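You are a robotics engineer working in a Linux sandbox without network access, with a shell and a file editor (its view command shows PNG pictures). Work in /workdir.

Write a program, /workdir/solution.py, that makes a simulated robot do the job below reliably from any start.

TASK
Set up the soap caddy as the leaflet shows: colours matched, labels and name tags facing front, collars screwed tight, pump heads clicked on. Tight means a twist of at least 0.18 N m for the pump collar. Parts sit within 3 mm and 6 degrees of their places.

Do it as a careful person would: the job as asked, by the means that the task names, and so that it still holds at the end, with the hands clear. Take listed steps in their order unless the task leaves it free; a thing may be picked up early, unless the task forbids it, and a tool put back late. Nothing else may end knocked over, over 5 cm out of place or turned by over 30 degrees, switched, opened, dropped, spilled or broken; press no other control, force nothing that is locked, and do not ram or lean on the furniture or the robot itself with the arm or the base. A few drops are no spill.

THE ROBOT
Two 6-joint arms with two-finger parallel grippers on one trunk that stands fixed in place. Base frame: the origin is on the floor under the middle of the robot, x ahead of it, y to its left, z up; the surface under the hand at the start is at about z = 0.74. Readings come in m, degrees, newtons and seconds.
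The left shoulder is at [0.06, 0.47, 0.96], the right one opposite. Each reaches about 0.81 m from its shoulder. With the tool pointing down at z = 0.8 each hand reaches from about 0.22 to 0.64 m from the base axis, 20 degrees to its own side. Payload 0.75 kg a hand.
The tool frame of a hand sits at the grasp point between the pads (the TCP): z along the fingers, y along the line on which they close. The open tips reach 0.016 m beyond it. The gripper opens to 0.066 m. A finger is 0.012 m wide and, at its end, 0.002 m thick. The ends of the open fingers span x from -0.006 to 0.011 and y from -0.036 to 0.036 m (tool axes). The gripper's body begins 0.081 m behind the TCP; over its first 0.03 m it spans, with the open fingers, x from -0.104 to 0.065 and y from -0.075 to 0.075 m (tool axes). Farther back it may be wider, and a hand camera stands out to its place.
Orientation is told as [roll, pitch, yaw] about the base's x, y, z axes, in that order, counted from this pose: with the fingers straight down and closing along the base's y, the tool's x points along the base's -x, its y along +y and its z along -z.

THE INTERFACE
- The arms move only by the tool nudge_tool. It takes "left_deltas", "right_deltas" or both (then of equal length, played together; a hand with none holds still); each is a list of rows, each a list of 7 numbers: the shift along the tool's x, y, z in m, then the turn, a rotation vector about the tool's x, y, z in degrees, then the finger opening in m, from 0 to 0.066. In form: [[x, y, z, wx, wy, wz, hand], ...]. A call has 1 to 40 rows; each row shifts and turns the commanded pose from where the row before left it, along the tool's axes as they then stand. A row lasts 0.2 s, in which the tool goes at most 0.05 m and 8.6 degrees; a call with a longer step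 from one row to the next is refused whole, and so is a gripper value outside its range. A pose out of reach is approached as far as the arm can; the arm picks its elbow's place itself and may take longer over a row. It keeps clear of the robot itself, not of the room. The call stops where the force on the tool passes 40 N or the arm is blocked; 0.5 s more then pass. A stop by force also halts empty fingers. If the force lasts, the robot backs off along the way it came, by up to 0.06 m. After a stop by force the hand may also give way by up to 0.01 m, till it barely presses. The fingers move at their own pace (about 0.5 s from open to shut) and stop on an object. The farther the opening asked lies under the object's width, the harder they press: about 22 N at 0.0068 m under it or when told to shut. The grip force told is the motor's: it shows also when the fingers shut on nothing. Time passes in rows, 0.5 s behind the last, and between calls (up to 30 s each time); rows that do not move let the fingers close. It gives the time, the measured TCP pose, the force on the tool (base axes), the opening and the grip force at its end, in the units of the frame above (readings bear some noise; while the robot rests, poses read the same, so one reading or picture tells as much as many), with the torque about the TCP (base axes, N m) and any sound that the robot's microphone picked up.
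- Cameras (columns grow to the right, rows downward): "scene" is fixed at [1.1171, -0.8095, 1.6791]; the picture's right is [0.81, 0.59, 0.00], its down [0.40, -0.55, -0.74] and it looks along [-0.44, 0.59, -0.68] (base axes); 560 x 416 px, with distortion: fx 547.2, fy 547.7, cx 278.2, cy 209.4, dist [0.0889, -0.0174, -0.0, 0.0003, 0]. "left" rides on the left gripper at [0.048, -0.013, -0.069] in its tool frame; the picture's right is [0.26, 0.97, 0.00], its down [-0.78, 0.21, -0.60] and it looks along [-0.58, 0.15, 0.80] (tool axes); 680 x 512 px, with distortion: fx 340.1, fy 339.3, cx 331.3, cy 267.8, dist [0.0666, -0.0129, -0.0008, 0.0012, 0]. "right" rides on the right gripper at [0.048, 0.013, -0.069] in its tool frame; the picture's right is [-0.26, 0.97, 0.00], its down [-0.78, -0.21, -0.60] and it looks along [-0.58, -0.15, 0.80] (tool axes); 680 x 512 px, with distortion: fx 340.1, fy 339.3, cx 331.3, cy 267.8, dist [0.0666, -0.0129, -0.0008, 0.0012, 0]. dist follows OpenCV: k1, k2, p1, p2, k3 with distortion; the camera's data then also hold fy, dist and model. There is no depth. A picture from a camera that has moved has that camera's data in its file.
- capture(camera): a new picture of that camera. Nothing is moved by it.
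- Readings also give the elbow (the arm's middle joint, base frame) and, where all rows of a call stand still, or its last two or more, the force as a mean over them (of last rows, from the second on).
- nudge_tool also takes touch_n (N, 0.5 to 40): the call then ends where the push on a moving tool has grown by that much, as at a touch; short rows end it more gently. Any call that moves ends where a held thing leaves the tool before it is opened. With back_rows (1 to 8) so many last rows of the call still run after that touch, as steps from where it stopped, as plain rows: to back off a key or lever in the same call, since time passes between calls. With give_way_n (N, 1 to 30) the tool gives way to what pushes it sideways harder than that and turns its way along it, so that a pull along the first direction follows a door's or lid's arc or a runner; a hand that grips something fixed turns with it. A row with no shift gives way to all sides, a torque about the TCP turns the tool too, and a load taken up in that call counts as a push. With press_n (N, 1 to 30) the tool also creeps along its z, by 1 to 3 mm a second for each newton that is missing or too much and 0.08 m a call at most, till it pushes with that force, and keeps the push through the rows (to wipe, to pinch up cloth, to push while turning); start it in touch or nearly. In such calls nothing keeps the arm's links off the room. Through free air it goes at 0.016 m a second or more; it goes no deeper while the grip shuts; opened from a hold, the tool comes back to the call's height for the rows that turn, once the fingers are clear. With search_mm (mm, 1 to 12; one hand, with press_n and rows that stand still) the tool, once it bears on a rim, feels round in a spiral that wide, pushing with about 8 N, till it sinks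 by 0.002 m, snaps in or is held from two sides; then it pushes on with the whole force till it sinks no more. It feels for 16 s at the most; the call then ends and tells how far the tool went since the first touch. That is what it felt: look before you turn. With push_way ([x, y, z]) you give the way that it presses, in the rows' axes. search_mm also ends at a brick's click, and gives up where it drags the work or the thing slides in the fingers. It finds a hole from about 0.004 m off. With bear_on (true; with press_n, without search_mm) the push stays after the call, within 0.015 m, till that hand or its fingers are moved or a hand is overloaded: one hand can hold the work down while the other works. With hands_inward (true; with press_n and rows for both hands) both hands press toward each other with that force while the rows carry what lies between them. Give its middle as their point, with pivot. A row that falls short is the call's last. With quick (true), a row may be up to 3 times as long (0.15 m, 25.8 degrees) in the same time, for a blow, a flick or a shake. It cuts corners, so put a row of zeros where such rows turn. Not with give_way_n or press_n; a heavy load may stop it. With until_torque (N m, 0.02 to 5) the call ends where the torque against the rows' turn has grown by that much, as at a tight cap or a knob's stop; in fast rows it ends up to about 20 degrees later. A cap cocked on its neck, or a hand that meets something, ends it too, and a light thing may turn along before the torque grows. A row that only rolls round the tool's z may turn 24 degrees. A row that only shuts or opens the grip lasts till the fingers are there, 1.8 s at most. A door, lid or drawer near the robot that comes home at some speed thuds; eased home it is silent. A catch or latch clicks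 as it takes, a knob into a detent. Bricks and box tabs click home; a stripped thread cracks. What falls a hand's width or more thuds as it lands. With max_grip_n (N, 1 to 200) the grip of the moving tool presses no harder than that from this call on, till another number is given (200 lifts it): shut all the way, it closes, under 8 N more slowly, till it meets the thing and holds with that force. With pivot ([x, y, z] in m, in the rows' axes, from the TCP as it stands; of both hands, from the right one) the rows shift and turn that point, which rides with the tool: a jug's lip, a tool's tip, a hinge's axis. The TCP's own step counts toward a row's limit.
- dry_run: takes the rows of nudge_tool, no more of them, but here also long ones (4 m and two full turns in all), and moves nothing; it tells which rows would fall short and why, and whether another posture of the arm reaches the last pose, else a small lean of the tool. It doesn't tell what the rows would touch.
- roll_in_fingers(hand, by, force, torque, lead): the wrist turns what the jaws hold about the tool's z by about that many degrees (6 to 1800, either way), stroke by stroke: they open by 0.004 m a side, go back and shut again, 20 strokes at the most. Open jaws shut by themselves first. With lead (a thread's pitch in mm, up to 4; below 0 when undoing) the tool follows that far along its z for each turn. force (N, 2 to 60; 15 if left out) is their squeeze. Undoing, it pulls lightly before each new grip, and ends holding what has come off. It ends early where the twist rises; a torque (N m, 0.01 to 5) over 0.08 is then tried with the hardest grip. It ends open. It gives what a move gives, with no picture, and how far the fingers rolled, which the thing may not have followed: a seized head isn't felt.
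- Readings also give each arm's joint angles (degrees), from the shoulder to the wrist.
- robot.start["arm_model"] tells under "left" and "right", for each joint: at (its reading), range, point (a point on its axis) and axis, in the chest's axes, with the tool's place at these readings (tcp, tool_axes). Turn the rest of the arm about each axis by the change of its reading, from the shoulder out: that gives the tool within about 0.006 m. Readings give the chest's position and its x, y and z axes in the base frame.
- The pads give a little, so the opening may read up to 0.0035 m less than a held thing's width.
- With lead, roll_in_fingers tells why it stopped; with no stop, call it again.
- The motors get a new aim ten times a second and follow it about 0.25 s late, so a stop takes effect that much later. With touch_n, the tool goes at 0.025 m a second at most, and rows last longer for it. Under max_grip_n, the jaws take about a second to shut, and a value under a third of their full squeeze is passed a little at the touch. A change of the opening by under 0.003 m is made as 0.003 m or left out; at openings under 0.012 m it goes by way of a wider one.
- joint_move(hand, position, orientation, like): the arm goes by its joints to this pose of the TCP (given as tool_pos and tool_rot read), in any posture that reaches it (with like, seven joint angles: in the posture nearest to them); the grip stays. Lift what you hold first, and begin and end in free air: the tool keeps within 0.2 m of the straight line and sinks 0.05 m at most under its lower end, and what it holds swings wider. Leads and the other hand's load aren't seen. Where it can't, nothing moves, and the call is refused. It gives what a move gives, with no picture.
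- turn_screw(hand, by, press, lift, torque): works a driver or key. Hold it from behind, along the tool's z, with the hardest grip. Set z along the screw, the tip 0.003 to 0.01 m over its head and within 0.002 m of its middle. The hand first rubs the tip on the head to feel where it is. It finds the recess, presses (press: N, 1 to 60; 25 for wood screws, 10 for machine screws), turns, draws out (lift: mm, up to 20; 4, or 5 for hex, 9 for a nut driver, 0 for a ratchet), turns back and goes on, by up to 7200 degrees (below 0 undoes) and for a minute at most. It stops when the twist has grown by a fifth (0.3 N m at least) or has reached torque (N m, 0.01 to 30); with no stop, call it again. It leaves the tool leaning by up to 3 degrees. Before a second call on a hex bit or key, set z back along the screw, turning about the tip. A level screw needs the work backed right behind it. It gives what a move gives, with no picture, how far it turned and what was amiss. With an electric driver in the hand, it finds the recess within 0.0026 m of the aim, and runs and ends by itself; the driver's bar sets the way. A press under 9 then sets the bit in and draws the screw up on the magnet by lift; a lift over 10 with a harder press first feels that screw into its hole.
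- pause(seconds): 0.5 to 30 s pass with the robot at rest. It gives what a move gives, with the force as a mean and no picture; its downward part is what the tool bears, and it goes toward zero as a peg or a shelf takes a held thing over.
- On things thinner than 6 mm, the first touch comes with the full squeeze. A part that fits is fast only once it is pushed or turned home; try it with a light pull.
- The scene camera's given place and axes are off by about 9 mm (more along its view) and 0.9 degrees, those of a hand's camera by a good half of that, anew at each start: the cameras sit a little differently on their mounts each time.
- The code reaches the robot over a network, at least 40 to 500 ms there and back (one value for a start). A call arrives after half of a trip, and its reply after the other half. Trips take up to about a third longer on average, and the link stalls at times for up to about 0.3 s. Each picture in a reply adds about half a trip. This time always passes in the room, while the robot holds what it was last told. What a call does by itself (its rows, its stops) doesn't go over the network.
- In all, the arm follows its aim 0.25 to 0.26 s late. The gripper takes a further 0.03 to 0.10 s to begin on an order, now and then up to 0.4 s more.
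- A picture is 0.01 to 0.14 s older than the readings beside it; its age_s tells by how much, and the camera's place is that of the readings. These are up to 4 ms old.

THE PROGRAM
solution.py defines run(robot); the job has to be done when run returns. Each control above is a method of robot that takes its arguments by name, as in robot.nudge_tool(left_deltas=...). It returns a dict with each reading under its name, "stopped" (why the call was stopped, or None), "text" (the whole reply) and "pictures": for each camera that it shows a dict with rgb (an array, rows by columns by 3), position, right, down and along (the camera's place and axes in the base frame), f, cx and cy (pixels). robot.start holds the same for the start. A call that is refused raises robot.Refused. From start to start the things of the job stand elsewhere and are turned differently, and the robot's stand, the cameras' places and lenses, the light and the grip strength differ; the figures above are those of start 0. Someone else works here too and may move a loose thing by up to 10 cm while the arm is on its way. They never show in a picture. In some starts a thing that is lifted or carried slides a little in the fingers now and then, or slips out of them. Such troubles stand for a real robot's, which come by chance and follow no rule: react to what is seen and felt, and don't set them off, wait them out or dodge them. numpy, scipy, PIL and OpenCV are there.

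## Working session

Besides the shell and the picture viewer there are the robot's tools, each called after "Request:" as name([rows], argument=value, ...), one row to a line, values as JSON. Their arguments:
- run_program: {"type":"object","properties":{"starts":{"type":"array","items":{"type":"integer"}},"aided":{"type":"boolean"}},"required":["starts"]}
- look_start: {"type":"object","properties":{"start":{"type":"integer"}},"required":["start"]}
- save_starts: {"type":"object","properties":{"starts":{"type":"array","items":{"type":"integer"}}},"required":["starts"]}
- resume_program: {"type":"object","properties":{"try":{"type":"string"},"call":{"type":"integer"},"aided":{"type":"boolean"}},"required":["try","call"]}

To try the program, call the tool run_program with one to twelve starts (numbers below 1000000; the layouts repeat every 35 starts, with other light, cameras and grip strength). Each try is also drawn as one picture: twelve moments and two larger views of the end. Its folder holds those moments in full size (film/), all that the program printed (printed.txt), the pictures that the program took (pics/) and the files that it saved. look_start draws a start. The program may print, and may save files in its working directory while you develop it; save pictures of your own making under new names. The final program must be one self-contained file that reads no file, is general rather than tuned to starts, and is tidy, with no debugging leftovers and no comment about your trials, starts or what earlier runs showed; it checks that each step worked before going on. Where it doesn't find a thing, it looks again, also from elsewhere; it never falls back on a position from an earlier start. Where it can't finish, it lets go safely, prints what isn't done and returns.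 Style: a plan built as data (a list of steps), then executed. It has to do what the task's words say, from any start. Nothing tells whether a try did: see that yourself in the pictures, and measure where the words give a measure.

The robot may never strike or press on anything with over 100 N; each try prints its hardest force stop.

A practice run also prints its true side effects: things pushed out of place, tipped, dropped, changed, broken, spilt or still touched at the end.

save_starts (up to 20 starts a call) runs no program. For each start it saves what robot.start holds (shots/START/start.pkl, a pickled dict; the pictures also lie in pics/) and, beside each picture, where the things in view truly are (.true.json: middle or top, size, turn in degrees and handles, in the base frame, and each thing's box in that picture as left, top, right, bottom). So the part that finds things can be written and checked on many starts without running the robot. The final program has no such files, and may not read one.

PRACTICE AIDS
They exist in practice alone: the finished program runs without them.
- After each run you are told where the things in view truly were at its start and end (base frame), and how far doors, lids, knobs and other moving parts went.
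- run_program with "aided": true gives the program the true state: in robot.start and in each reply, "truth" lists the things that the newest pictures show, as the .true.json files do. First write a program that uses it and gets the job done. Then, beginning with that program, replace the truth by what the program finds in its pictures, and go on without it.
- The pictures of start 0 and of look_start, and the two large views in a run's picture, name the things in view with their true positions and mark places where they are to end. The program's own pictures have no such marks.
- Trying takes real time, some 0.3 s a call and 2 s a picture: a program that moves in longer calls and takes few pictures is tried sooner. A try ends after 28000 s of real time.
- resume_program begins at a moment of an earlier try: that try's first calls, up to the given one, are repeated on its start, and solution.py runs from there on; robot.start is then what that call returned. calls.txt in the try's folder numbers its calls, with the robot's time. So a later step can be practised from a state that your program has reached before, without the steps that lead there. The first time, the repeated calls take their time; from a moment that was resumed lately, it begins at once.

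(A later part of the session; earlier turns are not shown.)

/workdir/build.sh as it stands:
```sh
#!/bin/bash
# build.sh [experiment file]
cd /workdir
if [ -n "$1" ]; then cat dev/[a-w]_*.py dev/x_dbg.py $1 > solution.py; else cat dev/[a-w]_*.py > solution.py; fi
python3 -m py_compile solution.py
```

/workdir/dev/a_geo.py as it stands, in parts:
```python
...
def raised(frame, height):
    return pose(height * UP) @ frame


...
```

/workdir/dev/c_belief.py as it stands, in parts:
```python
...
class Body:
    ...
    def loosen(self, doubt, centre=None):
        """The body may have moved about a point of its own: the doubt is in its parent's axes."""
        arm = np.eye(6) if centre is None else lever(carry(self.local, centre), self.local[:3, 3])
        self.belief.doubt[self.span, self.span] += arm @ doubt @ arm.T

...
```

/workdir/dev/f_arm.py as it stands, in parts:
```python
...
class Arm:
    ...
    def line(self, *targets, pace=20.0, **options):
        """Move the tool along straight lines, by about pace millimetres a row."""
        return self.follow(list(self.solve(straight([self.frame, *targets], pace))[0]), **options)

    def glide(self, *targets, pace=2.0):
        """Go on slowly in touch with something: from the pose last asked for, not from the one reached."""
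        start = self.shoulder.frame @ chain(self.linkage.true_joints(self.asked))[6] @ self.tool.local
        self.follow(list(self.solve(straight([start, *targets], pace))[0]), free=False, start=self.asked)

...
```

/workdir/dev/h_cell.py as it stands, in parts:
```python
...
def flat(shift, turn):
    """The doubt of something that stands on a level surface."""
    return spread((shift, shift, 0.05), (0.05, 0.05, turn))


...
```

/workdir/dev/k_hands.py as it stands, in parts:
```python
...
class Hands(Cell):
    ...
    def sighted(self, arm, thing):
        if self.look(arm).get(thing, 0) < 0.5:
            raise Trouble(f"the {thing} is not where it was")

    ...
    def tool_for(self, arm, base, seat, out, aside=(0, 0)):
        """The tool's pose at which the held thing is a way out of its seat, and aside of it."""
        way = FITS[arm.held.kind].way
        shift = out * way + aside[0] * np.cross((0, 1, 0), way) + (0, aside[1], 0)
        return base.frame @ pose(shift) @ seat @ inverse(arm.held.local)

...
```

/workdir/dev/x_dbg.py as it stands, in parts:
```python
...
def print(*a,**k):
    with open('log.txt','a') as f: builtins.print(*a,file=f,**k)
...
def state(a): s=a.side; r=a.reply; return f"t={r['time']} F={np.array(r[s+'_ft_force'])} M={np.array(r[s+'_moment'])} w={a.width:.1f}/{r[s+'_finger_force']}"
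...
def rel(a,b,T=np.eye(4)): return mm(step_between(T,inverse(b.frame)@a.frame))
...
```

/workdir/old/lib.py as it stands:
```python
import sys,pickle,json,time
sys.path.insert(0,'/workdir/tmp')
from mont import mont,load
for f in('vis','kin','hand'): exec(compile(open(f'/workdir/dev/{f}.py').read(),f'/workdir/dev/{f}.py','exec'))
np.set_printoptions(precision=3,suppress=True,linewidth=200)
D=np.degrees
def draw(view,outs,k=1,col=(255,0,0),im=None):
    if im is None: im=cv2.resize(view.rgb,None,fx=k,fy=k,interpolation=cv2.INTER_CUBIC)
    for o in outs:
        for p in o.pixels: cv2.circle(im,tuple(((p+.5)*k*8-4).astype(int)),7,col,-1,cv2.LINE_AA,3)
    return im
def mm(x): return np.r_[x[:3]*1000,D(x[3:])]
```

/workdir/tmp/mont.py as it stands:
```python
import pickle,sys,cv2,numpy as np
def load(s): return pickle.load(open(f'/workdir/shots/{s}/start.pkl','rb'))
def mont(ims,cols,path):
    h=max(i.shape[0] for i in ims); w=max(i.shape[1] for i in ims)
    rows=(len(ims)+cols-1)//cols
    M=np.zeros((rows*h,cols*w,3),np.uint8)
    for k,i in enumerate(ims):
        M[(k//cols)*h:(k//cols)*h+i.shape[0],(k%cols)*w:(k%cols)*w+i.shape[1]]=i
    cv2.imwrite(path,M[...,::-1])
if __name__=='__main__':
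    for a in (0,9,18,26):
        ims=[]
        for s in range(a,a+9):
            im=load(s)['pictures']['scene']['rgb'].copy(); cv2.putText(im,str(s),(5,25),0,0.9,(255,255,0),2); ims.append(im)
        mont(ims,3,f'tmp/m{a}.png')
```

```bash
cd /workdir && cat dev/i_holds.py dev/m_job.py dev/x_dbg.py
```

```text
# ---------------------------------------------------------------------- choosing an arm and a hold

ALL_ROUND = range(0, 360, 15)
GRIPS = {
    "caddy": [((POCKET_X, y + aside, CADDY_TOP), ALL_ROUND, 0.0, 19, 0) for y in (-PITCH, 0, PITCH)
              for aside in (-7, 0, 7)],
    "tag": [((0, 0, 30), (0, 180), 44.0, 4, 0), ((0, 0, 30), (90, 270), 4.2, 4, 0)],
    "bottle": [((0, 0, 112.5), ALL_ROUND, 23.4, 3, 0)],
    "pump": [((0, 0, 122), ALL_ROUND, 13.2, 4, 0)],
    "collar": [((0, 0, 9), ALL_ROUND, 31.0, 4, 0)],
    "clip": [((0, 0, 8), (0, 180), 21.8, 3, 0), ((-1.5, 0, 8), (32, 135, 148, 160, 200, 212, 225, 328), 25.5, 4, 3)],
    "head": [((0, 0, 9), [a + b for a in (0, 180) for b in range(-45, 46, 15)], 23.6, 4, 0)],
}
HOVER, RELAY_COST = 35.0, 2.0
STROKE_STEP, STROKE_OPENING = 5, 42.0
Hold = namedtuple("Hold", "tool point width opening cost")
Leg = namedtuple("Leg", "arm hold site cost")


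class Site(namedtuple("Site", "base seat way")):
    """A thing's pose on a base (or in the world), and the straight way by which it leaves, in its own axes."""

    @property
    def frame(self):
        return self.base.frame @ self.seat if self.base else self.seat


def holds_of(kind):
    """The ways to hold a kind of thing. GRIPS gives, in the thing's frame, the point between the pads, the
    azimuths toward which the hand may lean, the width, and how far behind the fingers' tips the point is."""
    holds = []
    for point, azimuths, width, depth, cost in GRIPS[kind]:
        for azimuth, lean, camera_up in itertools.product(azimuths, range(0, 73, 6), (False, True)):
            axes = leaning(lean, azimuth, camera_up)
            holds.append(Hold(pose(point - axes @ (FINGERTIP - depth * UP), axes), np.array(point), width,
                              min(width + 18, 60) if width else 0, cost + (lean / 60) ** 2))
    return holds


HOLDS = {kind: holds_of(kind) for kind in GRIPS}


def hold_costs(arm, room, holds, sites, checked=True):
    """What it costs an arm to have a thing at each site with each hold; endless where it can't."""
    stops = np.array([[site.frame, site.frame @ pose(site.way), raised(site.frame, HOVER)] for site in sites])
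    joints, costs = arm.solve(stops[:, None] @ np.array([hold.tool for hold in holds])[:, None])
    twist = np.ptp(joints, axis=2).max(-1)
    costs = np.where(twist < 1.2, costs.max(-1) + 0.5 * twist ** 2, np.inf) + [hold.cost for hold in holds]
    openings = np.array([hold.opening for hold in holds])
    for opening in set(openings) if checked else ():
        pairs = np.argwhere(np.isfinite(costs) & (openings == opening))
        for batch in np.array_split(pairs, len(pairs) // 500 + 1) if len(pairs) else ():
            gaps = room.gaps(arm.balls(joints[tuple(batch.T)][:, :2].reshape(-1, 6), opening), enough=1.0)
            costs[tuple(batch[gaps.reshape(-1, 2).min(1) < 0].T)] = np.inf
    return costs


def usable(holds, costs, most):
    """The holds that can be used and their costs; of those that differ in azimuth alone, the cheapest few."""
    counts, picks = Counter(), []
    for k in np.argsort(costs)[:np.isfinite(costs).sum()]:
        sort = (holds[k].width, *holds[k].tool[2, :3].round(2))
        counts[sort] += 1
        picks += [k] * (counts[sort] <= most)
    return [holds[k] for k in picks], costs[picks]


def best_legs(choices, room, sites, checked=True):
    """For each site the cheapest leg, out of choices of an arm, its holds and what they cost elsewhere."""
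    legs = [Leg(None, None, site, np.inf) for site in sites]
    for arm, holds, elsewhere in choices:
        if holds:
            for k, costs in enumerate(hold_costs(arm, room, holds, sites, checked) + elsewhere):
                if costs.min() < legs[k].cost:
                    legs[k] = Leg(arm, holds[costs.argmin()], sites[k], costs.min())
    return legs


def plan_carry(arms, room, holds, source, goals, rests):
    """The first leg of the best way from the source to one of the goals, directly or by one of the rests
    where the thing can be put down and taken anew. Its cost is endless if there is no way."""
    fetch = [(arm, holds, hold_costs(arm, room, holds, [source])[0]) for arm in arms]
    direct = best_legs([(arm, *usable(holds, costs, 24)) for arm, _, costs in fetch], room, goals)
    best = min(direct, key=lambda leg: leg.cost)
    if best.cost < RELAY_COST + 2:
        return best
    fetch = [(arm, *usable(holds, costs, 2)) for arm, _, costs in fetch]
    bring = [(arm, *usable(holds, hold_costs(arm, room, holds, goals[:1])[0], 2)) for arm in arms]
    rests = rests()
    hopes = [sum(leg.cost for leg in legs) + RELAY_COST
             for legs in zip(best_legs(fetch, room, rests, False), best_legs(bring, room, rests, False))] if rests else []
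    order = [k for k in np.argsort(hopes) if np.isfinite(hopes[k])]
    while order and hopes[order[0]] < best.cost - 0.3:
        sites, order = [rests[k] for k in order[:60]], order[60:]
        for first, second in zip(best_legs(fetch, room, sites), best_legs(bring, room, sites)):
            if first.cost + second.cost + RELAY_COST < best.cost:
                best = first._replace(cost=first.cost + second.cost + RELAY_COST)
    return best


def free_spots(room, trays, kind, middle):
    """Sites on the table and on the trays, about a line between the arms, where a thing stands free."""
    frames = []
    for x, y in itertools.product(range(-80, 181, 20), middle + np.arange(-200, 201, 20)):
        on_tray = any((np.abs(carry(inverse(tray.frame), (x, y, 0))[:2]) < (150, 135)).all() for tray in trays)
        frames.append(upright(x, y, TRAY_FLOOR * on_tray))
    reach = np.linalg.norm(SHAPES[kind].start[:, :2], axis=1).max()
    skin = np.vstack([circle(radius, z)[::2] for radius in (reach, reach / 2, 0)
                      for z in np.arange(9, SHAPES[kind].start[:, 2].max() + 25, 14)])
    gaps = room.gaps(np.array([np.c_[carry(frame, skin), np.full(len(skin), 8.5)] for frame in frames]))
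    return [Site(None, frame @ upright(0, 0, 0, yaw), 25 * UP) for frame, gap in zip(frames, gaps) if gap > 0
            for yaw in range(0, 360, 30)]


def plan_stroke(arms, room, centre):
    """The arm and the tool poses, STROKE_STEP apart, for the longest easy clockwise turn of a collar."""
    best, count = (0, None, None), 360 // STROKE_STEP
    for arm, lean, camera_up in itertools.product(arms, range(0, 61, 6), (False, True)):
        tools = np.array([pose(centre + 8 * UP - axes @ (FINGERTIP - 4 * UP), axes) for axes in (
            leaning(lean, -STROKE_STEP * k, camera_up) for k in range(count))])
        joints, costs = arm.solve(tools)
        costs = np.maximum(costs, arm.solve(raised(tools, HOVER))[1])
        able = np.isfinite(costs)
        if able.any():
            costs[able] += np.where(room.gaps(arm.balls(joints[able], STROKE_OPENING), enough=2.0) > 0, 0, np.inf)
        costs[np.abs(joints - np.roll(joints, 1, axis=0)).max(1) > 0.3] = np.inf
        for first in np.flatnonzero(np.isfinite(costs)):
            span = (first + np.arange(count // 2 + 1)) % count
            span = span[np.isfinite(costs[span].cumsum())]
            worth = (len(span) - 1) / (1 + 0.5 * costs[span].mean() + (lean / 60) ** 2)
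            if worth > best[0]:
                best = (worth, arm, pose(-centre) @ tools[span])
    return best[1:]


# ---------------------------------------------------------------------- the job

ROUND_PARTS = ("pump", "collar")


class Job(Hands):
    """Where each part belongs, and getting it there."""

    @property
    def caddy(self):
        return self.all("caddy")[0]

    def places(self, kind, colour):
        """The sites at which a part of a kind is in its place at the station of a colour."""
        fit = FITS[kind]
        base, y = (self.caddy, PITCH * (COLOURS.index(colour) - 1)) if fit.base == "caddy" else (self.all("bottle", colour)[0], 0)
        return [Site(base, pose((0, y, 0)) @ upright(*fit.seat, yaw), (fit.entry + 12) * fit.way)
                for yaw in (range(0, 360, 30) if kind in ROUND_PARTS else [0])]

    def occupant(self, kind, colour):
        place = self.places(kind, colour)[0].frame[:3, 3]
        return next((thing for thing in self.all(kind) if not thing.lost and size(thing.frame[:3, 3] - place) < 12), None)

    def rests(self, thing, room):
        """Where a thing can be put down on its way: in the empty places of its kind, or on free ground."""
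        sites = [site for colour in COLOURS if thing.kind in ("tag", "bottle", "pump")
                 and not self.occupant(thing.kind, colour) for site in self.places(thing.kind, colour)]
        if thing.kind not in ("tag", "pump"):
            sites += free_spots(room, self.all("tray"), thing.kind, self.stand.frame[1, 3])
        return sites

    def first_leg(self, thing, goals):
        room = self.room(without=[thing])
        source = Site(None, thing.frame, FITS[thing.kind].lift * UP)
        return plan_carry(self.arms.values(), room, HOLDS[thing.kind], source, goals, lambda: self.rests(thing, room))

    def deposit(self, arm, site):
        """Leave the held thing at a site."""
        thing = arm.held
        if site.base is None:
            return self.set_down(arm, site)
        self.insert(arm, site.base, site.seat)
        self.let_go(arm)
        self.caddy.loosen(flat(0.3, 0.2))
        thing.put(site.base, site.seat.copy(), flat(0.3, 0.5) if thing.kind != "pump" else spread((1, 1, 0.2), (0.7, 0.7, 0)))
        self.sighted(arm, thing)
        print('   seated', rel(thing, site.base, site.seat), err(self, thing), self.robot.calls)

    def fetch(self, thing, goals):
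        """Take a thing, by way of rests if need be, in a hold that reaches one of the goals. Returns the leg."""
        for _ in range(3):
            leg = self.first_leg(thing, goals)
            if leg.arm is None:
                break
            print('==', thing, desc(leg, thing), leg.site.frame[:3, 3])
            self.take(thing, leg)
            if any(leg.site is goal for goal in goals):
                return leg
            self.deposit(leg.arm, leg.site)
        raise Trouble(f"the {thing} cannot be brought to its place")

    def shift_caddy(self, target):
        for _ in range(5):
            miss = step_between(self.caddy.frame, target)
            print('   caddy miss', mm(miss))
            if size(miss[:2]) + 100 * abs(miss[5]) < 9:
                return
            self.drag(self.caddy, target)


import pickle, time, os, sys
np.set_printoptions(precision=2,suppress=True,linewidth=220)
D=np.degrees
import builtins
def print(*a,**k):
    with open('log.txt','a') as f: builtins.print(*a,file=f,**k)
def mm(x): return np.r_[x[:3],D(x[3:])]
NPIC=[0]; LOOKS=[]
def overlay(shot,things,name,k=1):
    im=shot.view.rgb.copy()
    for t in things:
        if getattr(t,'lost',False) or not shot.may_show(t): continue
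        for p in shot.outline(t,spacing=5.).pixels: cv2.circle(im,tuple((p*8).astype(int)),5,(255,0,0) if getattr(t,'colour',0)!='orange' else (0,0,255),-1,cv2.LINE_AA,3)
    NPIC[0]+=1; cv2.putText(im,f'{NPIC[0]} {name}',(5,20),0,.6,(255,255,0),2)
    cv2.imwrite(f'o{NPIC[0]:03d}.jpg',im[...,::-1],[1,92])
_note=Arm.note; LOG=[]
_aim_at=Arm.aim_at
def aim_at(self,aim): self._abs=aim.copy(); _aim_at(self,aim)
Arm.aim_at=aim_at
def save_log(): pickle.dump(LOG,open('log.pkl','wb'))
def note(self,reply):
    _note(self,reply); LOG.append((self.side,self.joints,np.array(reply[self.side+'_ft_force']),np.array(reply[self.side+'_moment']),getattr(self,'_abs',None),self.ways.copy(),str(self.held),reply['time'])); self._abs=None
    extra=[l for l in reply['text'].split('\n') if not l.startswith(('left_','right_','time','chest','right joints','left joints','stops so far'))]
    if extra: print('      !',reply['time'],extra)
Arm.note=note
def state(a): s=a.side; r=a.reply; return f"t={r['time']} F={np.array(r[s+'_ft_force'])} M={np.array(r[s+'_moment'])} w={a.width:.1f}/{r[s+'_finger_force']}"
def kit_of(truth):
    b=np.mean([t['centre'] for t in truth if t['name']=='square pump bottle'],0)*1000; p=np.mean([t['centre'] for t in truth if t['name']=='dip tube pump'],0)*1000
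    d=p-b; yaw=np.arctan2(d[1],d[0])-np.arctan2(580,-22); R=spin([0,0,yaw]); o=b+R@[40,290,0]; o[2]=740
    return pose(o,R)
def truth_cell(robot):
    K=kit_of(robot.start['truth']); cell=Job(robot,inverse(K)); cell.K=K
    cell.add('caddy',upright(30,0,0),flat(8,2),tone=WARM)
    for y in(-290,290): cell.add('tray',upright(50,y,0),flat(.3,.05),tone=WARM)
    cell.add('rack',upright(-62,290,0),flat(.3,.1)); cell.add('leaflet',upright(0,0,0),flat(2,.5))
    for i,(k,yw,hy) in enumerate(zip((-1,0,1),(4,8,-6),(15,-10,0))):
        for kind,x,cols,a in(('bottle',-40,('purple','teal','orange'),yw),('tag',55,('orange','purple','teal'),0),('clip',130.3,('teal','orange','purple'),0)):
            cell.add(kind,upright(x,-290+k*85,4,a),flat(.5,1),cols[i])
        cell.add('holder',upright(55,-290+k*85,4),flat(0,0))
        cell.add('pump',upright(-62,290+k*72,8),spread((1.5,1.5,.2),(1,1,0)))
        cell.add('collar',upright(35,290+k*85,4),flat(.5,0))
        cell.add('head',upright(115,290+k*85,4,hy),flat(.5,2),tone=-BRIGHT)
    return cell
_look=Cell.look
def look(cell,arm,name=None,things=None):
    name=name or sys._getframe(1).f_code.co_name
    t=time.process_time(); before=arm.frame; m=_look(cell,arm,things)
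    print('   look',NPIC[0]+1,name,'tool',mm(step_between(before,arm.frame)),arm.side[0],' '.join(f'{k}:{v:.2f}' for k,v in m.items() if v<.5 or k in(arm.held,arm.other.held) or k.kind=='caddy'),f'{time.process_time()-t:.1f}s')
    overlay(cell.last_shot,cell.things,name); back=inverse(arm.camera.frame)
    LOOKS.append(dict(n=NPIC[0],call=cell.robot.r_calls(),side=arm.side,width=arm.width,tool=back@arm.frame,cam=arm.camera.frame,things=[(t.kind,t.colour,back@t.frame,m.get(t),t is arm.held) for t in cell.things])); pickle.dump(LOOKS[-1],open('looks.pkl','ab')); return m
Cell.look=lambda cell,arm,things=None: look(cell,arm,sys._getframe(1).f_code.co_name,things)
def save_state(cell,name):
    r=cell.robot; cell.robot=None; cell.last_shot=None
    for a in cell.arms.values(): a.robot=None; a.reply={k:v for k,v in a.reply.items() if k!='pictures'}
    import copy
    pickle.dump(dump(cell),open(name+'.pkl','wb')); cell.robot=r
    for a in cell.arms.values(): a.robot=r
    print('SAVED',name,'call',r.calls)
def dump(cell):
    import io
    class P(pickle.Pickler):
        def persistent_id(self,o):
            if isinstance(o,type) and globals().get(o.__name__) is o and o.__module__==Cell.__module__: return ('class',o.__name__)
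            if isinstance(o,Shape):
                for k,v in SHAPES.items():
                    if v is o: return ('shape',k)
    f=io.BytesIO(); P(f).dump(cell); return f.getvalue()
def load_state(path,robot):
    import io
    class U(pickle.Unpickler):
        def persistent_load(self,p): return globals()[p[1]] if p[0]=='class' else SHAPES[p[1]]
    cell=U(io.BytesIO(pickle.load(open(path,'rb')))).load(); cell.robot=robot
    for a in cell.arms.values(): a.robot=robot; a.other=cell.arms['left' if a.side=='right' else 'right']
    return cell
class Counted:
    def __init__(s,r): s.r=r; s.calls=0; s.start=r.start; s.Refused=r.Refused
    def r_calls(s): return s.calls
    def __getattr__(s,n):
        f=getattr(s.r,n)
        def g(**k):
            s.calls+=1; r=f(**k)
            if r.get('truth') and 'pictures' in r and r['pictures']: s.truth=r['truth']
            return r
        return g
def sweep(cell,arm,T): cell.travel(arm,arm.solve(T)[0])
def rel(a,b,T=np.eye(4)): return mm(step_between(T,inverse(b.frame)@a.frame))
def see(cell,a,P,d,rise,az=None,name='see',**k):
    q=cell.viewpoint(a,np.array(P,float),d,rise,[] if az is None else [about('z',az)[:,1]],**k); cell.travel(a,q); return look(cell,a,name)
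def calib(cell):
    for a,g in((cell.arms['right'],-1),(cell.arms['left'],1)):
        a.relax()
        see(cell,a,(50,g*290,10),330,70,spare=140); see(cell,a,(60,g*260,10),260,55,90,spare=140); see(cell,a,(30,g*40,30),260,55); see(cell,a,(20,g*290,30),260,60,0,spare=140)

def desc(leg,t):
    z=-(t.frame@leg.hold.tool)[:3,2]; return f"{leg.arm.side} lean {D(np.arccos(min(z[2],1))):.0f} az {D(np.arctan2(z[1],z[0]))%360:.0f} {'up' if leg.hold.tool[2,0]>0 else 'down'} w{leg.hold.width} cost {leg.cost:.2f}"
def inhand(a): return rel(a.held,a.tool,inverse(a.hold.tool))
NAME=dict(tag='name tag',bottle='square pump bottle',pump='dip tube pump',collar='pump collar',head='press-on pump head',clip='lock clip')
MID=dict(tag=(0,0,18),bottle=(0,0,59.5),pump=(0,0,71.5),collar=(0,0,8),head=(13.3,0,10.5),clip=(6.7,0,6))
def err(cell,t):
    c=[(carry(inverse(cell.K),1000*np.array(u['centre']))-carry(t.frame,MID[t.kind]),u) for u in getattr(cell.robot,'truth',[]) if u['name']==NAME[t.kind]]
    if not c: return 'no truth'
    e,u=min(c,key=lambda x:size(x[0])); return f"truth-belief {e}"
def dbg_shot(cell,arm,shot,name,*a):
    overlay(shot,cell.things,name); print('   look',NPIC[0],name,*a)
def put_in(cell,t,c):
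    leg=cell.fetch(t,cell.places(t.kind,c)); cell.deposit(leg.arm,leg.site)
def tr(cell,*ts):
    out=[]
    for t in ts:
        c=[carry(inverse(cell.K),1000*np.array(u['centre'])) for u in cell.robot.truth if u['name']==NAME[t.kind]]
        out.append(f"{t.kind} {min(c,key=lambda x:size(x-carry(t.frame,MID[t.kind]))).round(1) if c else None}")
    return ' '.join(out)
```

```bash
cd /workdir && cat dev/k_hands.py; cat exp/e30.py; ls exp; cat tmp/lib.py tmp/sf.py
```

```text
# ---------------------------------------------------------------------- taking things and putting them

def sliding(shift, turn):
    """The doubt, in the tool's axes, of a thing that may have slid between the pads."""
    return spread((shift, 0.1 * shift, shift), (0.25 * turn, turn, 0.4 * turn))


Fit = namedtuple("Fit", "base seat way entry lift sight corner lean", defaults=(None, None))
FITS = {
    "tag": Fit("caddy", (SLOT_X, 0, 20), UP, 14, 28, 10, (2, 22), (3, 8)),
    "bottle": Fit("caddy", (POCKET_X, 0, 8), UP, 26, 40, 25, (23, 23), (7, 7)),
    "pump": Fit("bottle", (0, 0, 7.5), UP, 111.5, 125, 45),
    "collar": Fit("bottle", (0, 0, 115.7), UP, 35, 25, 0),
    "clip": Fit("bottle", (0, 0, 123.8), np.array([1.0, 0, 0]), 18, 25, 6),
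    "head": Fit("bottle", (0, 0, 136.9), UP, 13.6, 25, 0),
}
CADDY_GYRATION = 68.0
COLLAR_HOME, THREAD_PITCH, FIRM_TWIST = 107.8, 3.175, 0.23
LEAN_IN = [(-3, -4, 4, 1), (-3, -4, -2.5, 1), (3.5, -4, -4, 1), (2.5, 3.5, -4.5, 1), (1.5, 2.5, -11, 0.2)]


class Hands(Cell):
    """What the arms do with any kind of thing."""

    def sighted(self, arm, thing):
        if self.look(arm).get(thing, 0) < 0.5:
            raise Trouble(f"the {thing} is not where it was")

    def locate(self, thing, arm):
        """Look at a thing from one side after another, ever less sure of its place, till it is made out."""
        middle, sights = carry(thing.frame, thing.shape.middle), []
        for attempt, arm in enumerate((arm, arm, arm.other, arm)):
            joints = self.viewpoint(arm, middle, 130 + thing.shape.radius, 65, sights[-1:], spare=thing.shape.radius)
            if joints is not None:
                arm.opening = OPEN
                self.travel(arm, joints)
                if self.look(arm).get(thing, 0) > 0.65:
                    return
                sights.append(middle - arm.camera.frame[:3, 3])
                thing.loosen(flat(6 * (attempt + 1), 4 * (attempt + 1)))
        raise Trouble(f"the {thing} cannot be made out")

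    def take(self, thing, leg):
        """Grip a thing and lift it out of where it stands."""
        arm, hold = leg.arm, leg.hold
        arm.opening = hold.opening
        self.travel(arm, arm.solve(raised(thing.frame @ hold.tool, HOVER))[0], [arm.solve(thing.frame @ hold.tool)[0]])
        self.sighted(arm, thing)
        arm.line(raised(thing.frame @ hold.tool, 12))
        self.sighted(arm, thing)
        for _ in range(3):
            arm.line(thing.frame @ hold.tool, pace=6)
            if size(arm.miss(thing.frame @ hold.tool, FINGERTIP)[:3]) < 1.2:
                break
        self.look(arm)
        thing.attach(arm.tool)
        arm.grip(0)
        arm.held, arm.hold = thing, hold
        if abs(arm.width + 1 - hold.width) > 2.5:
            raise Trouble(f"the fingers did not get a proper hold of the {thing}")
        self.centre_in_fingers(arm)
        start = arm.frame
        arm.line(raised(start, 12), pace=6, free=False)
        arm.line(raised(start, FITS[thing.kind].lift), pace=15, free=False)
        self.see_held(arm)

    def centre_in_fingers(self, arm):
        """Shut fingers have the thing midway between them, and square to their pads."""
        thing, point = arm.held, carry(arm.held.local, arm.hold.point)
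        aslant = np.degrees(thing.local[1, 2])
        thing.loosen(spread((0.5, 0.5 + abs(point[1]), 0.5), (1 + abs(aslant), 1, 3)), arm.hold.point)
        rows = thing.rows_against(arm.tool, carry(thing.frame, arm.hold.point))
        self.belief.measure(np.array([rows[1], np.cross(thing.local[:3, 2], (0, 1, 0)) @ rows[3:]]),
                            -np.array([point[1], thing.local[1, 2]]), np.diag([0.2, 0.01]) ** 2)

    def see_held(self, arm):
        """Measure anew how a thing sits in the fingers, where it may have slid."""
        thing, shot = arm.held, self.shot(arm)
        self.fit(shot, [other for other in self.things if other is not thing])
        kept, fits = self.belief.keep(), []
        for shift, turn, penalty in ((0.5, 0.7, 0.0), (4, 5, 0.04), (8, 15, 0.08)):
            self.belief.restore(kept)
            thing.loosen(sliding(shift, turn), arm.hold.point)
            fits.append((self.fit_together(shot, [thing], 0.0)[thing] - penalty, self.belief.keep()))
        match, best = max(fits, key=lambda fit: fit[0])
        self.belief.restore(best)
        dbg_shot(self, arm, shot, 'held', [round(f[0], 2) for f in fits], inhand(arm))
        if match < 0.3:
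            raise Trouble(f"the {thing} cannot be made out in the fingers")

    def let_go(self, arm):
        """Take the load off, open the fingers and lift them clear."""
        arm.relax()
        arm.held.attach(None)
        arm.held = None
        arm.grip(arm.hold.opening)
        arm.line(raised(arm.frame, HOVER), pace=10)

    def watch(self, worker, point, later):
        """Bring the other arm's camera to look at a point from across the worker's own line of sight."""
        sight = point - (worker.shoulder.frame @ chain(later[0])[6] @ worker.camera.local)[:3, 3]
        joints = self.viewpoint(worker.other, point, 160, 25, [sight, sight * (1, 1, 0)], later, spare=45)
        path = None if joints is None else route(worker.other, self.room(worker.other), joints)
        if path:
            worker.other.opening = OPEN
            worker.other.follow(path, exact=False)
        return bool(path)

    def tool_for(self, arm, base, seat, out, aside=(0, 0)):
        """The tool's pose at which the held thing is a way out of its seat, and aside of it."""
        way = FITS[arm.held.kind].way
        shift = out * way + aside[0] * np.cross((0, 1, 0), way) + (0, aside[1], 0)
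        return base.frame @ pose(shift) @ seat @ inverse(arm.held.local)

    def way_out(self, thing, base, seat):
        """How far a thing is from its seat, along the way by which it goes in."""
        return ((inverse(base.frame) @ thing.frame)[:3, 3] - seat[:3, 3]) @ FITS[thing.kind].way

    def line_up(self, arm, base, seat):
        """Bring the held thing just before its seat, and measure how the two stand to each other."""
        fit = FITS[arm.held.kind]
        joints = arm.solve(np.array([self.tool_for(arm, base, seat, out) for out in (fit.entry + 8, 0)]))[0]
        hover = arm.solve(raised(self.tool_for(arm, base, seat, fit.entry + 8), 20))[0]
        self.travel(arm, hover, joints)
        self.see_held(arm)
        watched = self.watch(arm, carry(base.frame @ seat, fit.entry * fit.way + fit.sight * UP), joints)
        arm.line(self.tool_for(arm, base, seat, fit.entry + 8), pace=8)
        self.look(arm)
        print('      own', rel(arm.held, base, seat), inhand(arm), err(self, arm.held))
        if watched:
            arm.held.loosen(sliding(1.5, 1.5) + spread(0.3, 0.7), arm.hold.point)
            self.look(arm.other)
            print('      obs', rel(arm.held, base, seat), inhand(arm), err(self, arm.held))

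    def lean_in(self, arm, base, seat, attempt):
        """Dip one corner of the held thing into its opening, slide it against the walls and straighten it."""
        thing, fit = arm.held, FITS[arm.held.kind]
        options = []
        for signs in itertools.product((-1, 1), repeat=2):
            corner, tools = np.r_[np.multiply(signs, fit.corner), 0], []
            for x, y, out, lean in LEAN_IN:
                axes = spin(np.radians(lean * np.array([-signs[1] * fit.lean[1], signs[0] * fit.lean[0], 0])))
                place = corner + np.r_[np.multiply(signs, (x, y)), fit.entry + out]
                tools.append(base.frame @ seat @ pose(place, axes) @ pose(-corner) @ inverse(thing.local))
            joints, costs = arm.solve(np.array(tools))
            gap = self.room(arm, without=[base]).gaps(arm.balls(joints), enough=8.0).min()
            options.append((costs.max() - 0.5 * gap, tools))
        options.sort(key=lambda option: option[0])
        options = [tools for cost, tools in options if cost <= options[0][0] + 1.5]
        first, *others = options[attempt % len(options)]
        arm.line(first, pace=6)
        arm.glide(*others)
        print('      lean', rel(thing, base, seat))

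    def push_home(self, arm, base, seat):
        """Lower the held thing into its seat, and press lightly."""
        arm.line(self.tool_for(arm, base, seat, 0), pace=6, free=False)
        arm.press(self.tool_for(arm, base, seat, 0), -2.5 * UP, arm.held.local[:3, 3])

    def slide_on(self, arm, base, seat):
        """Slide the held clip round the stem, a little too far as the bottle yields, and lay it on the collar."""
        arm.line(raised(self.tool_for(arm, base, seat, FITS["clip"].entry + 3), 2), pace=4)
        arm.line(raised(self.tool_for(arm, base, seat, -3), 2), pace=5, free=False)
        arm.glide(raised(self.tool_for(arm, base, seat, -2), -1.5))

    def snap_on(self, arm, base, seat):
        """Press the held head onto the spigot, harder and harder till it snaps."""
        head, entry = arm.held, FITS["head"].entry
        arm.line(self.tool_for(arm, base, seat, entry - 4), pace=4, free=False)
        for force in (3, 6, 9, 12, 15, 18, 20):
            out = self.way_out(head, base, seat)
            if force > 9 and out > entry - 2.5:
                break
            arm.press(self.tool_for(arm, base, seat, max(out - 3, 0)), -force * UP, head.local[:3, 3])
            print('      press', force, rel(head, base, seat), state(arm))
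            if "snap" in arm.reply["text"]:
                head.snapped = True
                return

    def insert(self, arm, base, seat):
        """Put the held thing into its seat, and see that it is there."""
        thing, fit = arm.held, FITS[arm.held.kind]
        way = base.frame[:3, :3] @ fit.way
        for attempt in range(4):
            self.line_up(arm, base, seat)
            if fit.corner:
                self.lean_in(arm, base, seat, attempt)
            if not fit.corner or self.way_out(thing, base, seat) < fit.entry - 5:
                {"clip": self.slide_on, "head": self.snap_on}.get(thing.kind, self.push_home)(arm, base, seat)
                if thing.snapped:
                    return
                self.see_held(arm)
                print('      home', rel(thing, base, seat), state(arm))
                if self.way_out(thing, base, seat) < (1 if thing.kind in ("clip", "head") else 3):
                    return
            arm.line(pose((fit.entry + 10 - self.way_out(thing, base, seat)) * way) @ arm.frame, pace=6, free=False)
        raise Trouble(f"the {thing} does not go into its place")

    def set_down(self, arm, site):
        """Stand the held thing on an open surface."""
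        thing = arm.held
        self.travel(arm, arm.solve(raised(site.frame, 25) @ inverse(thing.local))[0])
        self.see_held(arm)
        arm.line(raised(site.frame, 6) @ inverse(thing.local), pace=6)
        arm.glide(raised(site.frame, -2.5) @ inverse(thing.local))
        place = upright(*thing.frame[:2, 3], site.frame[2, 3], yaw_of(thing.frame))
        self.let_go(arm)
        thing.put(None, place, flat(1.5, 2))
        self.sighted(arm, thing)

    def tighten(self, collar):
        """Screw a collar down stroke by stroke. Near its end the turn goes in small steps, till the twist is firm."""
        bottle = collar.parent
        arm, stroke = plan_stroke(self.arms.values(), self.room(without=[collar]), carry(bottle.frame, COLLAR_HOME * UP))
        if arm is None:
            raise Trouble("no arm can turn the collar")
        print('   stroke', arm.side, len(stroke), 180 - tilt_of(stroke[0]))
        sinking = THREAD_PITCH * STROKE_STEP / 360

        def path(lower=0.0):
            return list(arm.solve(np.array([pose(collar.frame[:3, 3] - lower * (0.5 + k * sinking) * UP) @ tool
                                            for k, tool in enumerate(stroke)]))[0])

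        arm.opening = STROKE_OPENING
        self.travel(arm, arm.solve(pose(collar.frame[:3, 3] + HOVER * UP) @ stroke[0])[0], later=path())
        self.sighted(arm, collar)
        arm.line(pose(collar.frame[:3, 3]) @ stroke[0], pace=8)
        idle, steps_left, is_tight = [], (collar.local[2, 3] - COLLAR_HOME) / sinking, False
        while not is_tight and steps_left > -60:
            self.sighted(arm, collar)
            turn, done = path(lower=1.0), 0
            arm.grip(0)
            while abs(arm.width + 1 - HOLDS["collar"][0].width) < 2.5 and done < len(turn) - 1 and not is_tight:
                count = int(np.clip(steps_left - 7, 1, len(turn) - 1 - done))
                arm.follow(turn[done + 1:done + count + 1], free=False, start=turn[done])
                done, steps_left = done + count, steps_left - count
                is_tight = arm.twist() > FIRM_TWIST + np.clip(np.median(idle or [0.1]), 0.02, 0.1)
                idle.append(arm.twist())
            arm.relax()
            arm.grip(STROKE_OPENING)
            collar.local[2, 3] = COLLAR_HOME + max(steps_left, 0) * sinking
            if not done:
                break
            if not is_tight:
                arm.follow(path()[done::-1])
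        arm.line(raised(arm.frame, HOVER), pace=10)
        collar.loosen(spread((0.1, 0.1, 2), 0))
        self.sighted(arm, collar)
        print('   tightened', is_tight, round(steps_left), np.array(idle), rel(collar, bottle), err(self, collar))
        if not is_tight or collar.local[2, 3] > COLLAR_HOME + 3:
            raise Trouble("the collar is not tight")

    def pulls(self, caddy, target):
        """Ways to pull the caddy toward a pose with shut fingers in a pocket, the best first. Each is a hold,
        the way to the pocket's wall, the pull, and the step that it gives, all in the caddy's axes."""
        wanted = step_between(np.eye(4), inverse(caddy.frame) @ target)[[0, 1, 5]] * [1, 1, CADDY_GYRATION]
        blades = np.vstack([np.linspace(*solid, 60).reshape(-1, 3) for solid in fingers(0, [BLADE]).solids])
        options = []
        for hold in HOLDS["caddy"]:
            pocket = np.array([POCKET_X, PITCH * round(hold.point[1] / PITCH)])
            inside = carry(hold.tool, blades)
            inside = inside[inside[:, 2] < CADDY_TOP, :2] - pocket
            if np.abs(inside).max() > POCKET_HALF - 2.5 or tilt_of(hold.tool) < 131:
                continue
            x, y = hold.point[:2]
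            for _ in range(3):
                effect = np.linalg.pinv([[1, 0, -y / CADDY_GYRATION], [0, 1, x / CADDY_GYRATION]])
                pull = np.linalg.lstsq(effect, wanted, rcond=None)[0]
                ways = np.sign(pull) * (np.abs(unit(pull)) > 0.4)
                x, y = np.where(ways, pocket + POCKET_HALF * ways, hold.point[:2])
            slack = ways * (POCKET_HALF - (inside * ways).max(0))
            options.append((size(wanted - effect @ pull) + 4 * hold.cost, hold, np.r_[slack, 0], np.r_[pull, 0],
                            effect @ pull / [1, 1, CADDY_GYRATION]))
        return sorted(options, key=lambda option: option[0])

    def drag(self, caddy, target):
        """Give the caddy one pull toward a pose."""
        room, best = self.room(without=[caddy]), (np.inf,)
        for left_over, hold, slack, pull, step in self.pulls(caddy, target):
            if left_over > best[0]:
                break
            site = Site(caddy, np.eye(4), slack + pull)
            leg = best_legs([(arm, [hold], 0) for arm in self.arms.values()], room, [site])[0]
            if left_over + 3 * leg.cost < best[0]:
                best = (left_over + 3 * leg.cost, leg.arm, hold, slack, pull, step)
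        if not np.isfinite(best[0]):
            raise Trouble("the caddy is out of reach")
        _, arm, hold, slack, pull, (x, y, turn) = best
        arm.opening = 0.0
        self.travel(arm, arm.solve(raised(caddy.frame @ hold.tool, HOVER))[0])
        self.sighted(arm, caddy)
        arm.line(caddy.frame @ hold.tool, pace=10)
        arm.line(caddy.frame @ pose(slack) @ hold.tool, pace=6, free=False)
        arm.shove(caddy.frame @ pose(slack + pull) @ hold.tool, FINGERTIP)
        arm.relax()
        back = pose(-0.6 * caddy.frame[:3, :3] @ slack) @ arm.frame
        arm.line(back, raised(back, HOVER), pace=10)
        caddy.local = caddy.local @ upright(x, y, 0, np.degrees(turn))
        print('   drag', arm.side, hold.point, slack, pull, 'predicted', mm(step_between(target, caddy.frame)))
        caddy.loosen(flat(4 + 0.1 * size(pull), 2 + 0.06 * size(pull)))
        self.locate(caddy, arm)
def run(robot):
    robot=Counted(robot); robot.calls=566; cell=load_state('/workdir/runs/040_start7/scollar.pkl',robot); R=cell.arms['right']; L=cell.arms['left']
    for t in cell.things: t.snapped=False
    errs=[(0,2),(0,-2),(1.5,1.5),(2,0),(0,0),(-1.1,1.1),(0,0),(0,-1.5),(0,0)]+[(0,0)]*20; lu=Hands.line_up
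    def line_up(self,arm,base,seat):
        lu(self,arm,base,seat); e=errs.pop(0); print('   INJECT',e); t=arm.held
        t.local=inverse(arm.frame)@pose((e[0],e[1],0) if t.kind=='head' else (0,e[1],e[0]))@t.frame
    Hands.line_up=line_up
    for c in COLOURS: put_in(cell,cell.all('clip',c)[0],c)
    for c,t in zip(COLOURS,cell.all('head')): put_in(cell,t,c)
    for a in (R,L):
        see(cell,a,carry(cell.caddy.frame,(0,0,130)),170,30,0,spare=60)
    for t in cell.all('clip')+cell.all('head'): t.loosen(spread(1.5,3))
    cell.look(L); cell.look(R)
    for t in cell.all('clip')+cell.all('head'): print(t,rel(t,t.parent))
e10.py
e11.py
e12.py
e13.py
e14.py
e15.py
e16.py
e17.py
e18.py
e19.py
e20.py
e21.py
e22.py
e23.py
e24.py
e25.py
e26.py
e27.py
e28.py
e29.py
e30.py
e5.py
e6.py
e7.py
e8.py
e9.py
import sys,pickle,json,time,glob
sys.path.insert(0,'/workdir/tmp')
from mont import mont,load
for f in sorted(glob.glob('/workdir/dev/[a-w]_*.py')): exec(compile(open(f).read(),f,'exec'))
np.set_printoptions(precision=3,suppress=True,linewidth=200)
D=np.degrees
def draw(view,outs,k=1,col=(255,0,0),im=None):
    if im is None: im=cv2.resize(view.rgb,None,fx=k,fy=k,interpolation=cv2.INTER_CUBIC)
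    for o in outs:
        for p in o.pixels: cv2.circle(im,tuple(((p+.5)*k*8-4).astype(int)),7,col,-1,cv2.LINE_AA,3)
    return im
def mm(x): return np.r_[x[:3],D(x[3:])]
# shape fit: shared parameters, a free pose per picture
from lib import *
from scipy.optimize import least_squares
def pic(path):
    d=json.load(open(path+'.json')); d['rgb']=cv2.imread(path+'.png')[...,::-1].copy(); return View(d)
def shapefit(make,P,sig,items,tone,rounds=(3,2,1.4,1,1,.8),show=True,zoom=3,half=110):
    """items: dict(view,frame(in camera),screens,doubt(6x6 in camera axes))"""
    names=list(P); p=np.array([P[k] for k in names],float); p0=p.copy(); s=np.array([sig[k] for k in names])
    for it in items: it['f0']=it['frame'].copy()
    for w in rounds:
        n=len(p)+6*len(items); H=np.zeros((n,n)); g=np.zeros(n); sh=make(dict(zip(names,p))); alts=[make(dict(zip(names,p+.2*e))) for e in np.eye(len(p))]; res=[]
        for i,it in enumerate(items):
            o=Outline(it['view'],sh,tone,it['frame'],it['screens'],2.5); off,wt=o.peaks(int(2.5*w+2)); share=wt*np.exp(-.5*(off/w)**2); share/=share.sum(1,keepdims=True)+.15
            W=share.sum(1); m=(share*off).sum(1)/np.maximum(W,1e-6)
            pts=carry(inverse(it['frame']),o.seen); run=sh.end-sh.start; t=np.clip(((pts[:,None]-sh.start)*run).sum(-1)/np.maximum((run*run).sum(-1),1e-9),0,1)
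            e=np.linalg.norm(sh.start+t[...,None]*run-pts[:,None],axis=-1).argmin(1); t=t[np.arange(len(e)),e][:,None]
            J=np.zeros((len(o),n))
            for k,a in enumerate(alts):
                d=(a.start[e]*(1-t)+a.end[e]*t-pts)/.2@it['frame'][:3,:3].T; J[:,k]=(o.pull[:,:3]*d).sum(1)
            sl=slice(len(p)+6*i,len(p)+6*i+6); J[:,sl]=o.pull; H+=J.T@(J*W[:,None])/3; g+=J.T@(W*m)/3
            Pi=np.linalg.inv(it['doubt']); H[sl,sl]+=Pi; g[sl]+=Pi@step_between(it['frame'],it['f0']); res.append(np.sqrt((W*m*m).sum()/W.sum())); it['o']=o; it['m']=m; it['W']=W
        H[:len(p),:len(p)]+=np.diag(1/s**2); g[:len(p)]+=(p0-p)/s**2; x=np.linalg.solve(H,g); p=p+x[:len(p)]
        for i,it in enumerate(items): it['frame']=shifted(it['frame'],x[len(p)+6*i:][:6])
    sd=np.sqrt(np.diag(np.linalg.inv(H))); print(' '.join(f'{k}={v:.2f}({e:.2f})' for k,v,e in zip(names,p,sd)),'rms',np.round(res,2))
    for it in items: print(mm(step_between(np.eye(4),inverse(it['f0'])@it['frame'])))
    ims=[]
    for it in items[:6]:
        o=it['o']; c=(o.pixels.min(0)+o.pixels.max(0))/2; z=min(250/(np.ptp(o.pixels,axis=0).max()/2+8),6); M=np.array([[z,0,260-z*c[0]],[0,z,260-z*c[1]]]); im=cv2.warpAffine(it['view'].rgb,M,(520,520),flags=cv2.INTER_CUBIC)
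        for q,nn,m,W in zip(o.pixels,o.normals,it['m'],it['W']):
            a=M@np.r_[q,1]; cv2.circle(im,tuple((a*8).astype(int)),9,(0,0,255) if W>.3 else (0,255,0),-1,cv2.LINE_AA,3)
        ims.append(im)
    mont(ims,3,'/workdir/tmp/a.png'); return dict(zip(names,p))
```

```bash
cd /workdir && python3 - <<'E'
import re
p='dev/k_hands.py'; s=open(p).read()
s=s.replace("""        arm.line(raised(self.tool_for(arm, base, seat, -3), 2), pace=5, free=False)
        arm.glide(raised(self.tool_for(arm, base, seat, -2), -1.5))
""","""        arm.line(raised(self.tool_for(arm, base, seat, -5), 2), pace=5, free=False)
        print('      slid', rel(arm.held, base, seat), state(arm))
        arm.glide(raised(self.tool_for(arm, base, seat, -1.5), 0.5))
""")
s=s.replace("""(1 if thing.kind in ("clip", "head") else 3)""","""(1 if thing.kind == "head" else 3)""")
open(p,'w').write(s)
p='dev/m_job.py'; s=open(p).read()
s=s.replace("""        self.sighted(arm, thing)
        print('   seated'""","""        if thing.kind == "clip":
            thing.loosen(flat(1.5, 3))
        self.sighted(arm, thing)
        print('   seated'""")
open(p,'w').write(s)
E
sed -i 's/errs=\[(0,2),(0,-2),(1.5,1.5),(2,0),(0,0),(-1.1,1.1),(0,0),(0,-1.5),(0,0)\]/errs=[(0,2),(0,-2),(1.5,1.5),(1.5,0),(-1.1,1.1),(0,-1.5)]/' exp/e30.py; ./build.sh exp/e30.py
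```

```text
(no output)
```

Request:
resume_program(try="040_start7", call=566, aided=true)

```text
start 7: the program ran to its end; ended at 1515 s after 190 calls; force stops 0; side effects: none; picture: runs/043_start7/film.png
truly, at the start (base frame, m): square pump bottle middle [0.429, -0.317, 0.803], turned 98.0 degrees; name tag middle [0.524, -0.232, 0.762], turned 90.0 degrees; dip tube pump middle [0.41, 0.191, 0.819], turned 90.0 degrees; lock clip middle [0.605, -0.403, 0.75], turned 90.0 degrees; square pump bottle middle [0.429, -0.232, 0.803], turned 84.0 degrees; name tag middle [0.523, -0.402, 0.762], turned 90.0 degrees; dip tube pump middle [0.41, 0.263, 0.819], turned 90.0 degrees; lock clip middle [0.606, -0.318, 0.75], turned 90.0 degrees; square pump bottle middle [0.428, -0.402, 0.803], turned 94.0 degrees; name tag middle [0.524, -0.317, 0.762], turned 90.0 degrees; dip tube pump middle [0.411, 0.335, 0.819], turned 90.0 degrees; lock clip middle [0.606, -0.233, 0.75], turned 90.0 degrees; pump collar middle [0.507, 0.178, 0.752], turned 90.0 degrees; press-on pump head middle [0.6, 0.181, 0.754], turned 105.0 degrees; pump collar middle [0.507, 0.263, 0.752], turned 90.0 degrees; press-on pump head middle [0.601, 0.26, 0.754], turned 80.0 degrees
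truly, at the end (base frame, m): square pump bottle middle [0.433, -0.101, 0.807], turned 88.0 degrees; name tag middle [0.479, -0.102, 0.778], turned 88.0 degrees; dip tube pump middle [0.433, -0.101, 0.827], turned 151.0 degrees; lock clip middle [0.44, -0.102, 0.878], turned 74.0 degrees; square pump bottle middle [0.436, -0.029, 0.807], turned 88.0 degrees; name tag middle [0.482, -0.03, 0.778], turned 88.0 degrees; dip tube pump middle [0.437, -0.029, 0.827], turned -163.0 degrees; lock clip middle [0.443, -0.03, 0.878], turned 85.0 degrees; square pump bottle middle [0.439, 0.044, 0.807], turned 88.0 degrees; name tag middle [0.484, 0.041, 0.778], turned 88.0 degrees; dip tube pump middle [0.438, 0.044, 0.827], turned -101.0 degrees; lock clip middle [0.446, 0.044, 0.878], turned 93.0 degrees; pump collar middle [0.436, -0.029, 0.864], turned -51.0 degrees; press-on pump head middle [0.446, -0.103, 0.896], turned 82.0 degrees; pump collar middle [0.433, -0.101, 0.864], turned -39.0 degrees; press-on pump head middle [0.45, -0.029, 0.896], turned 87.0 degrees
```

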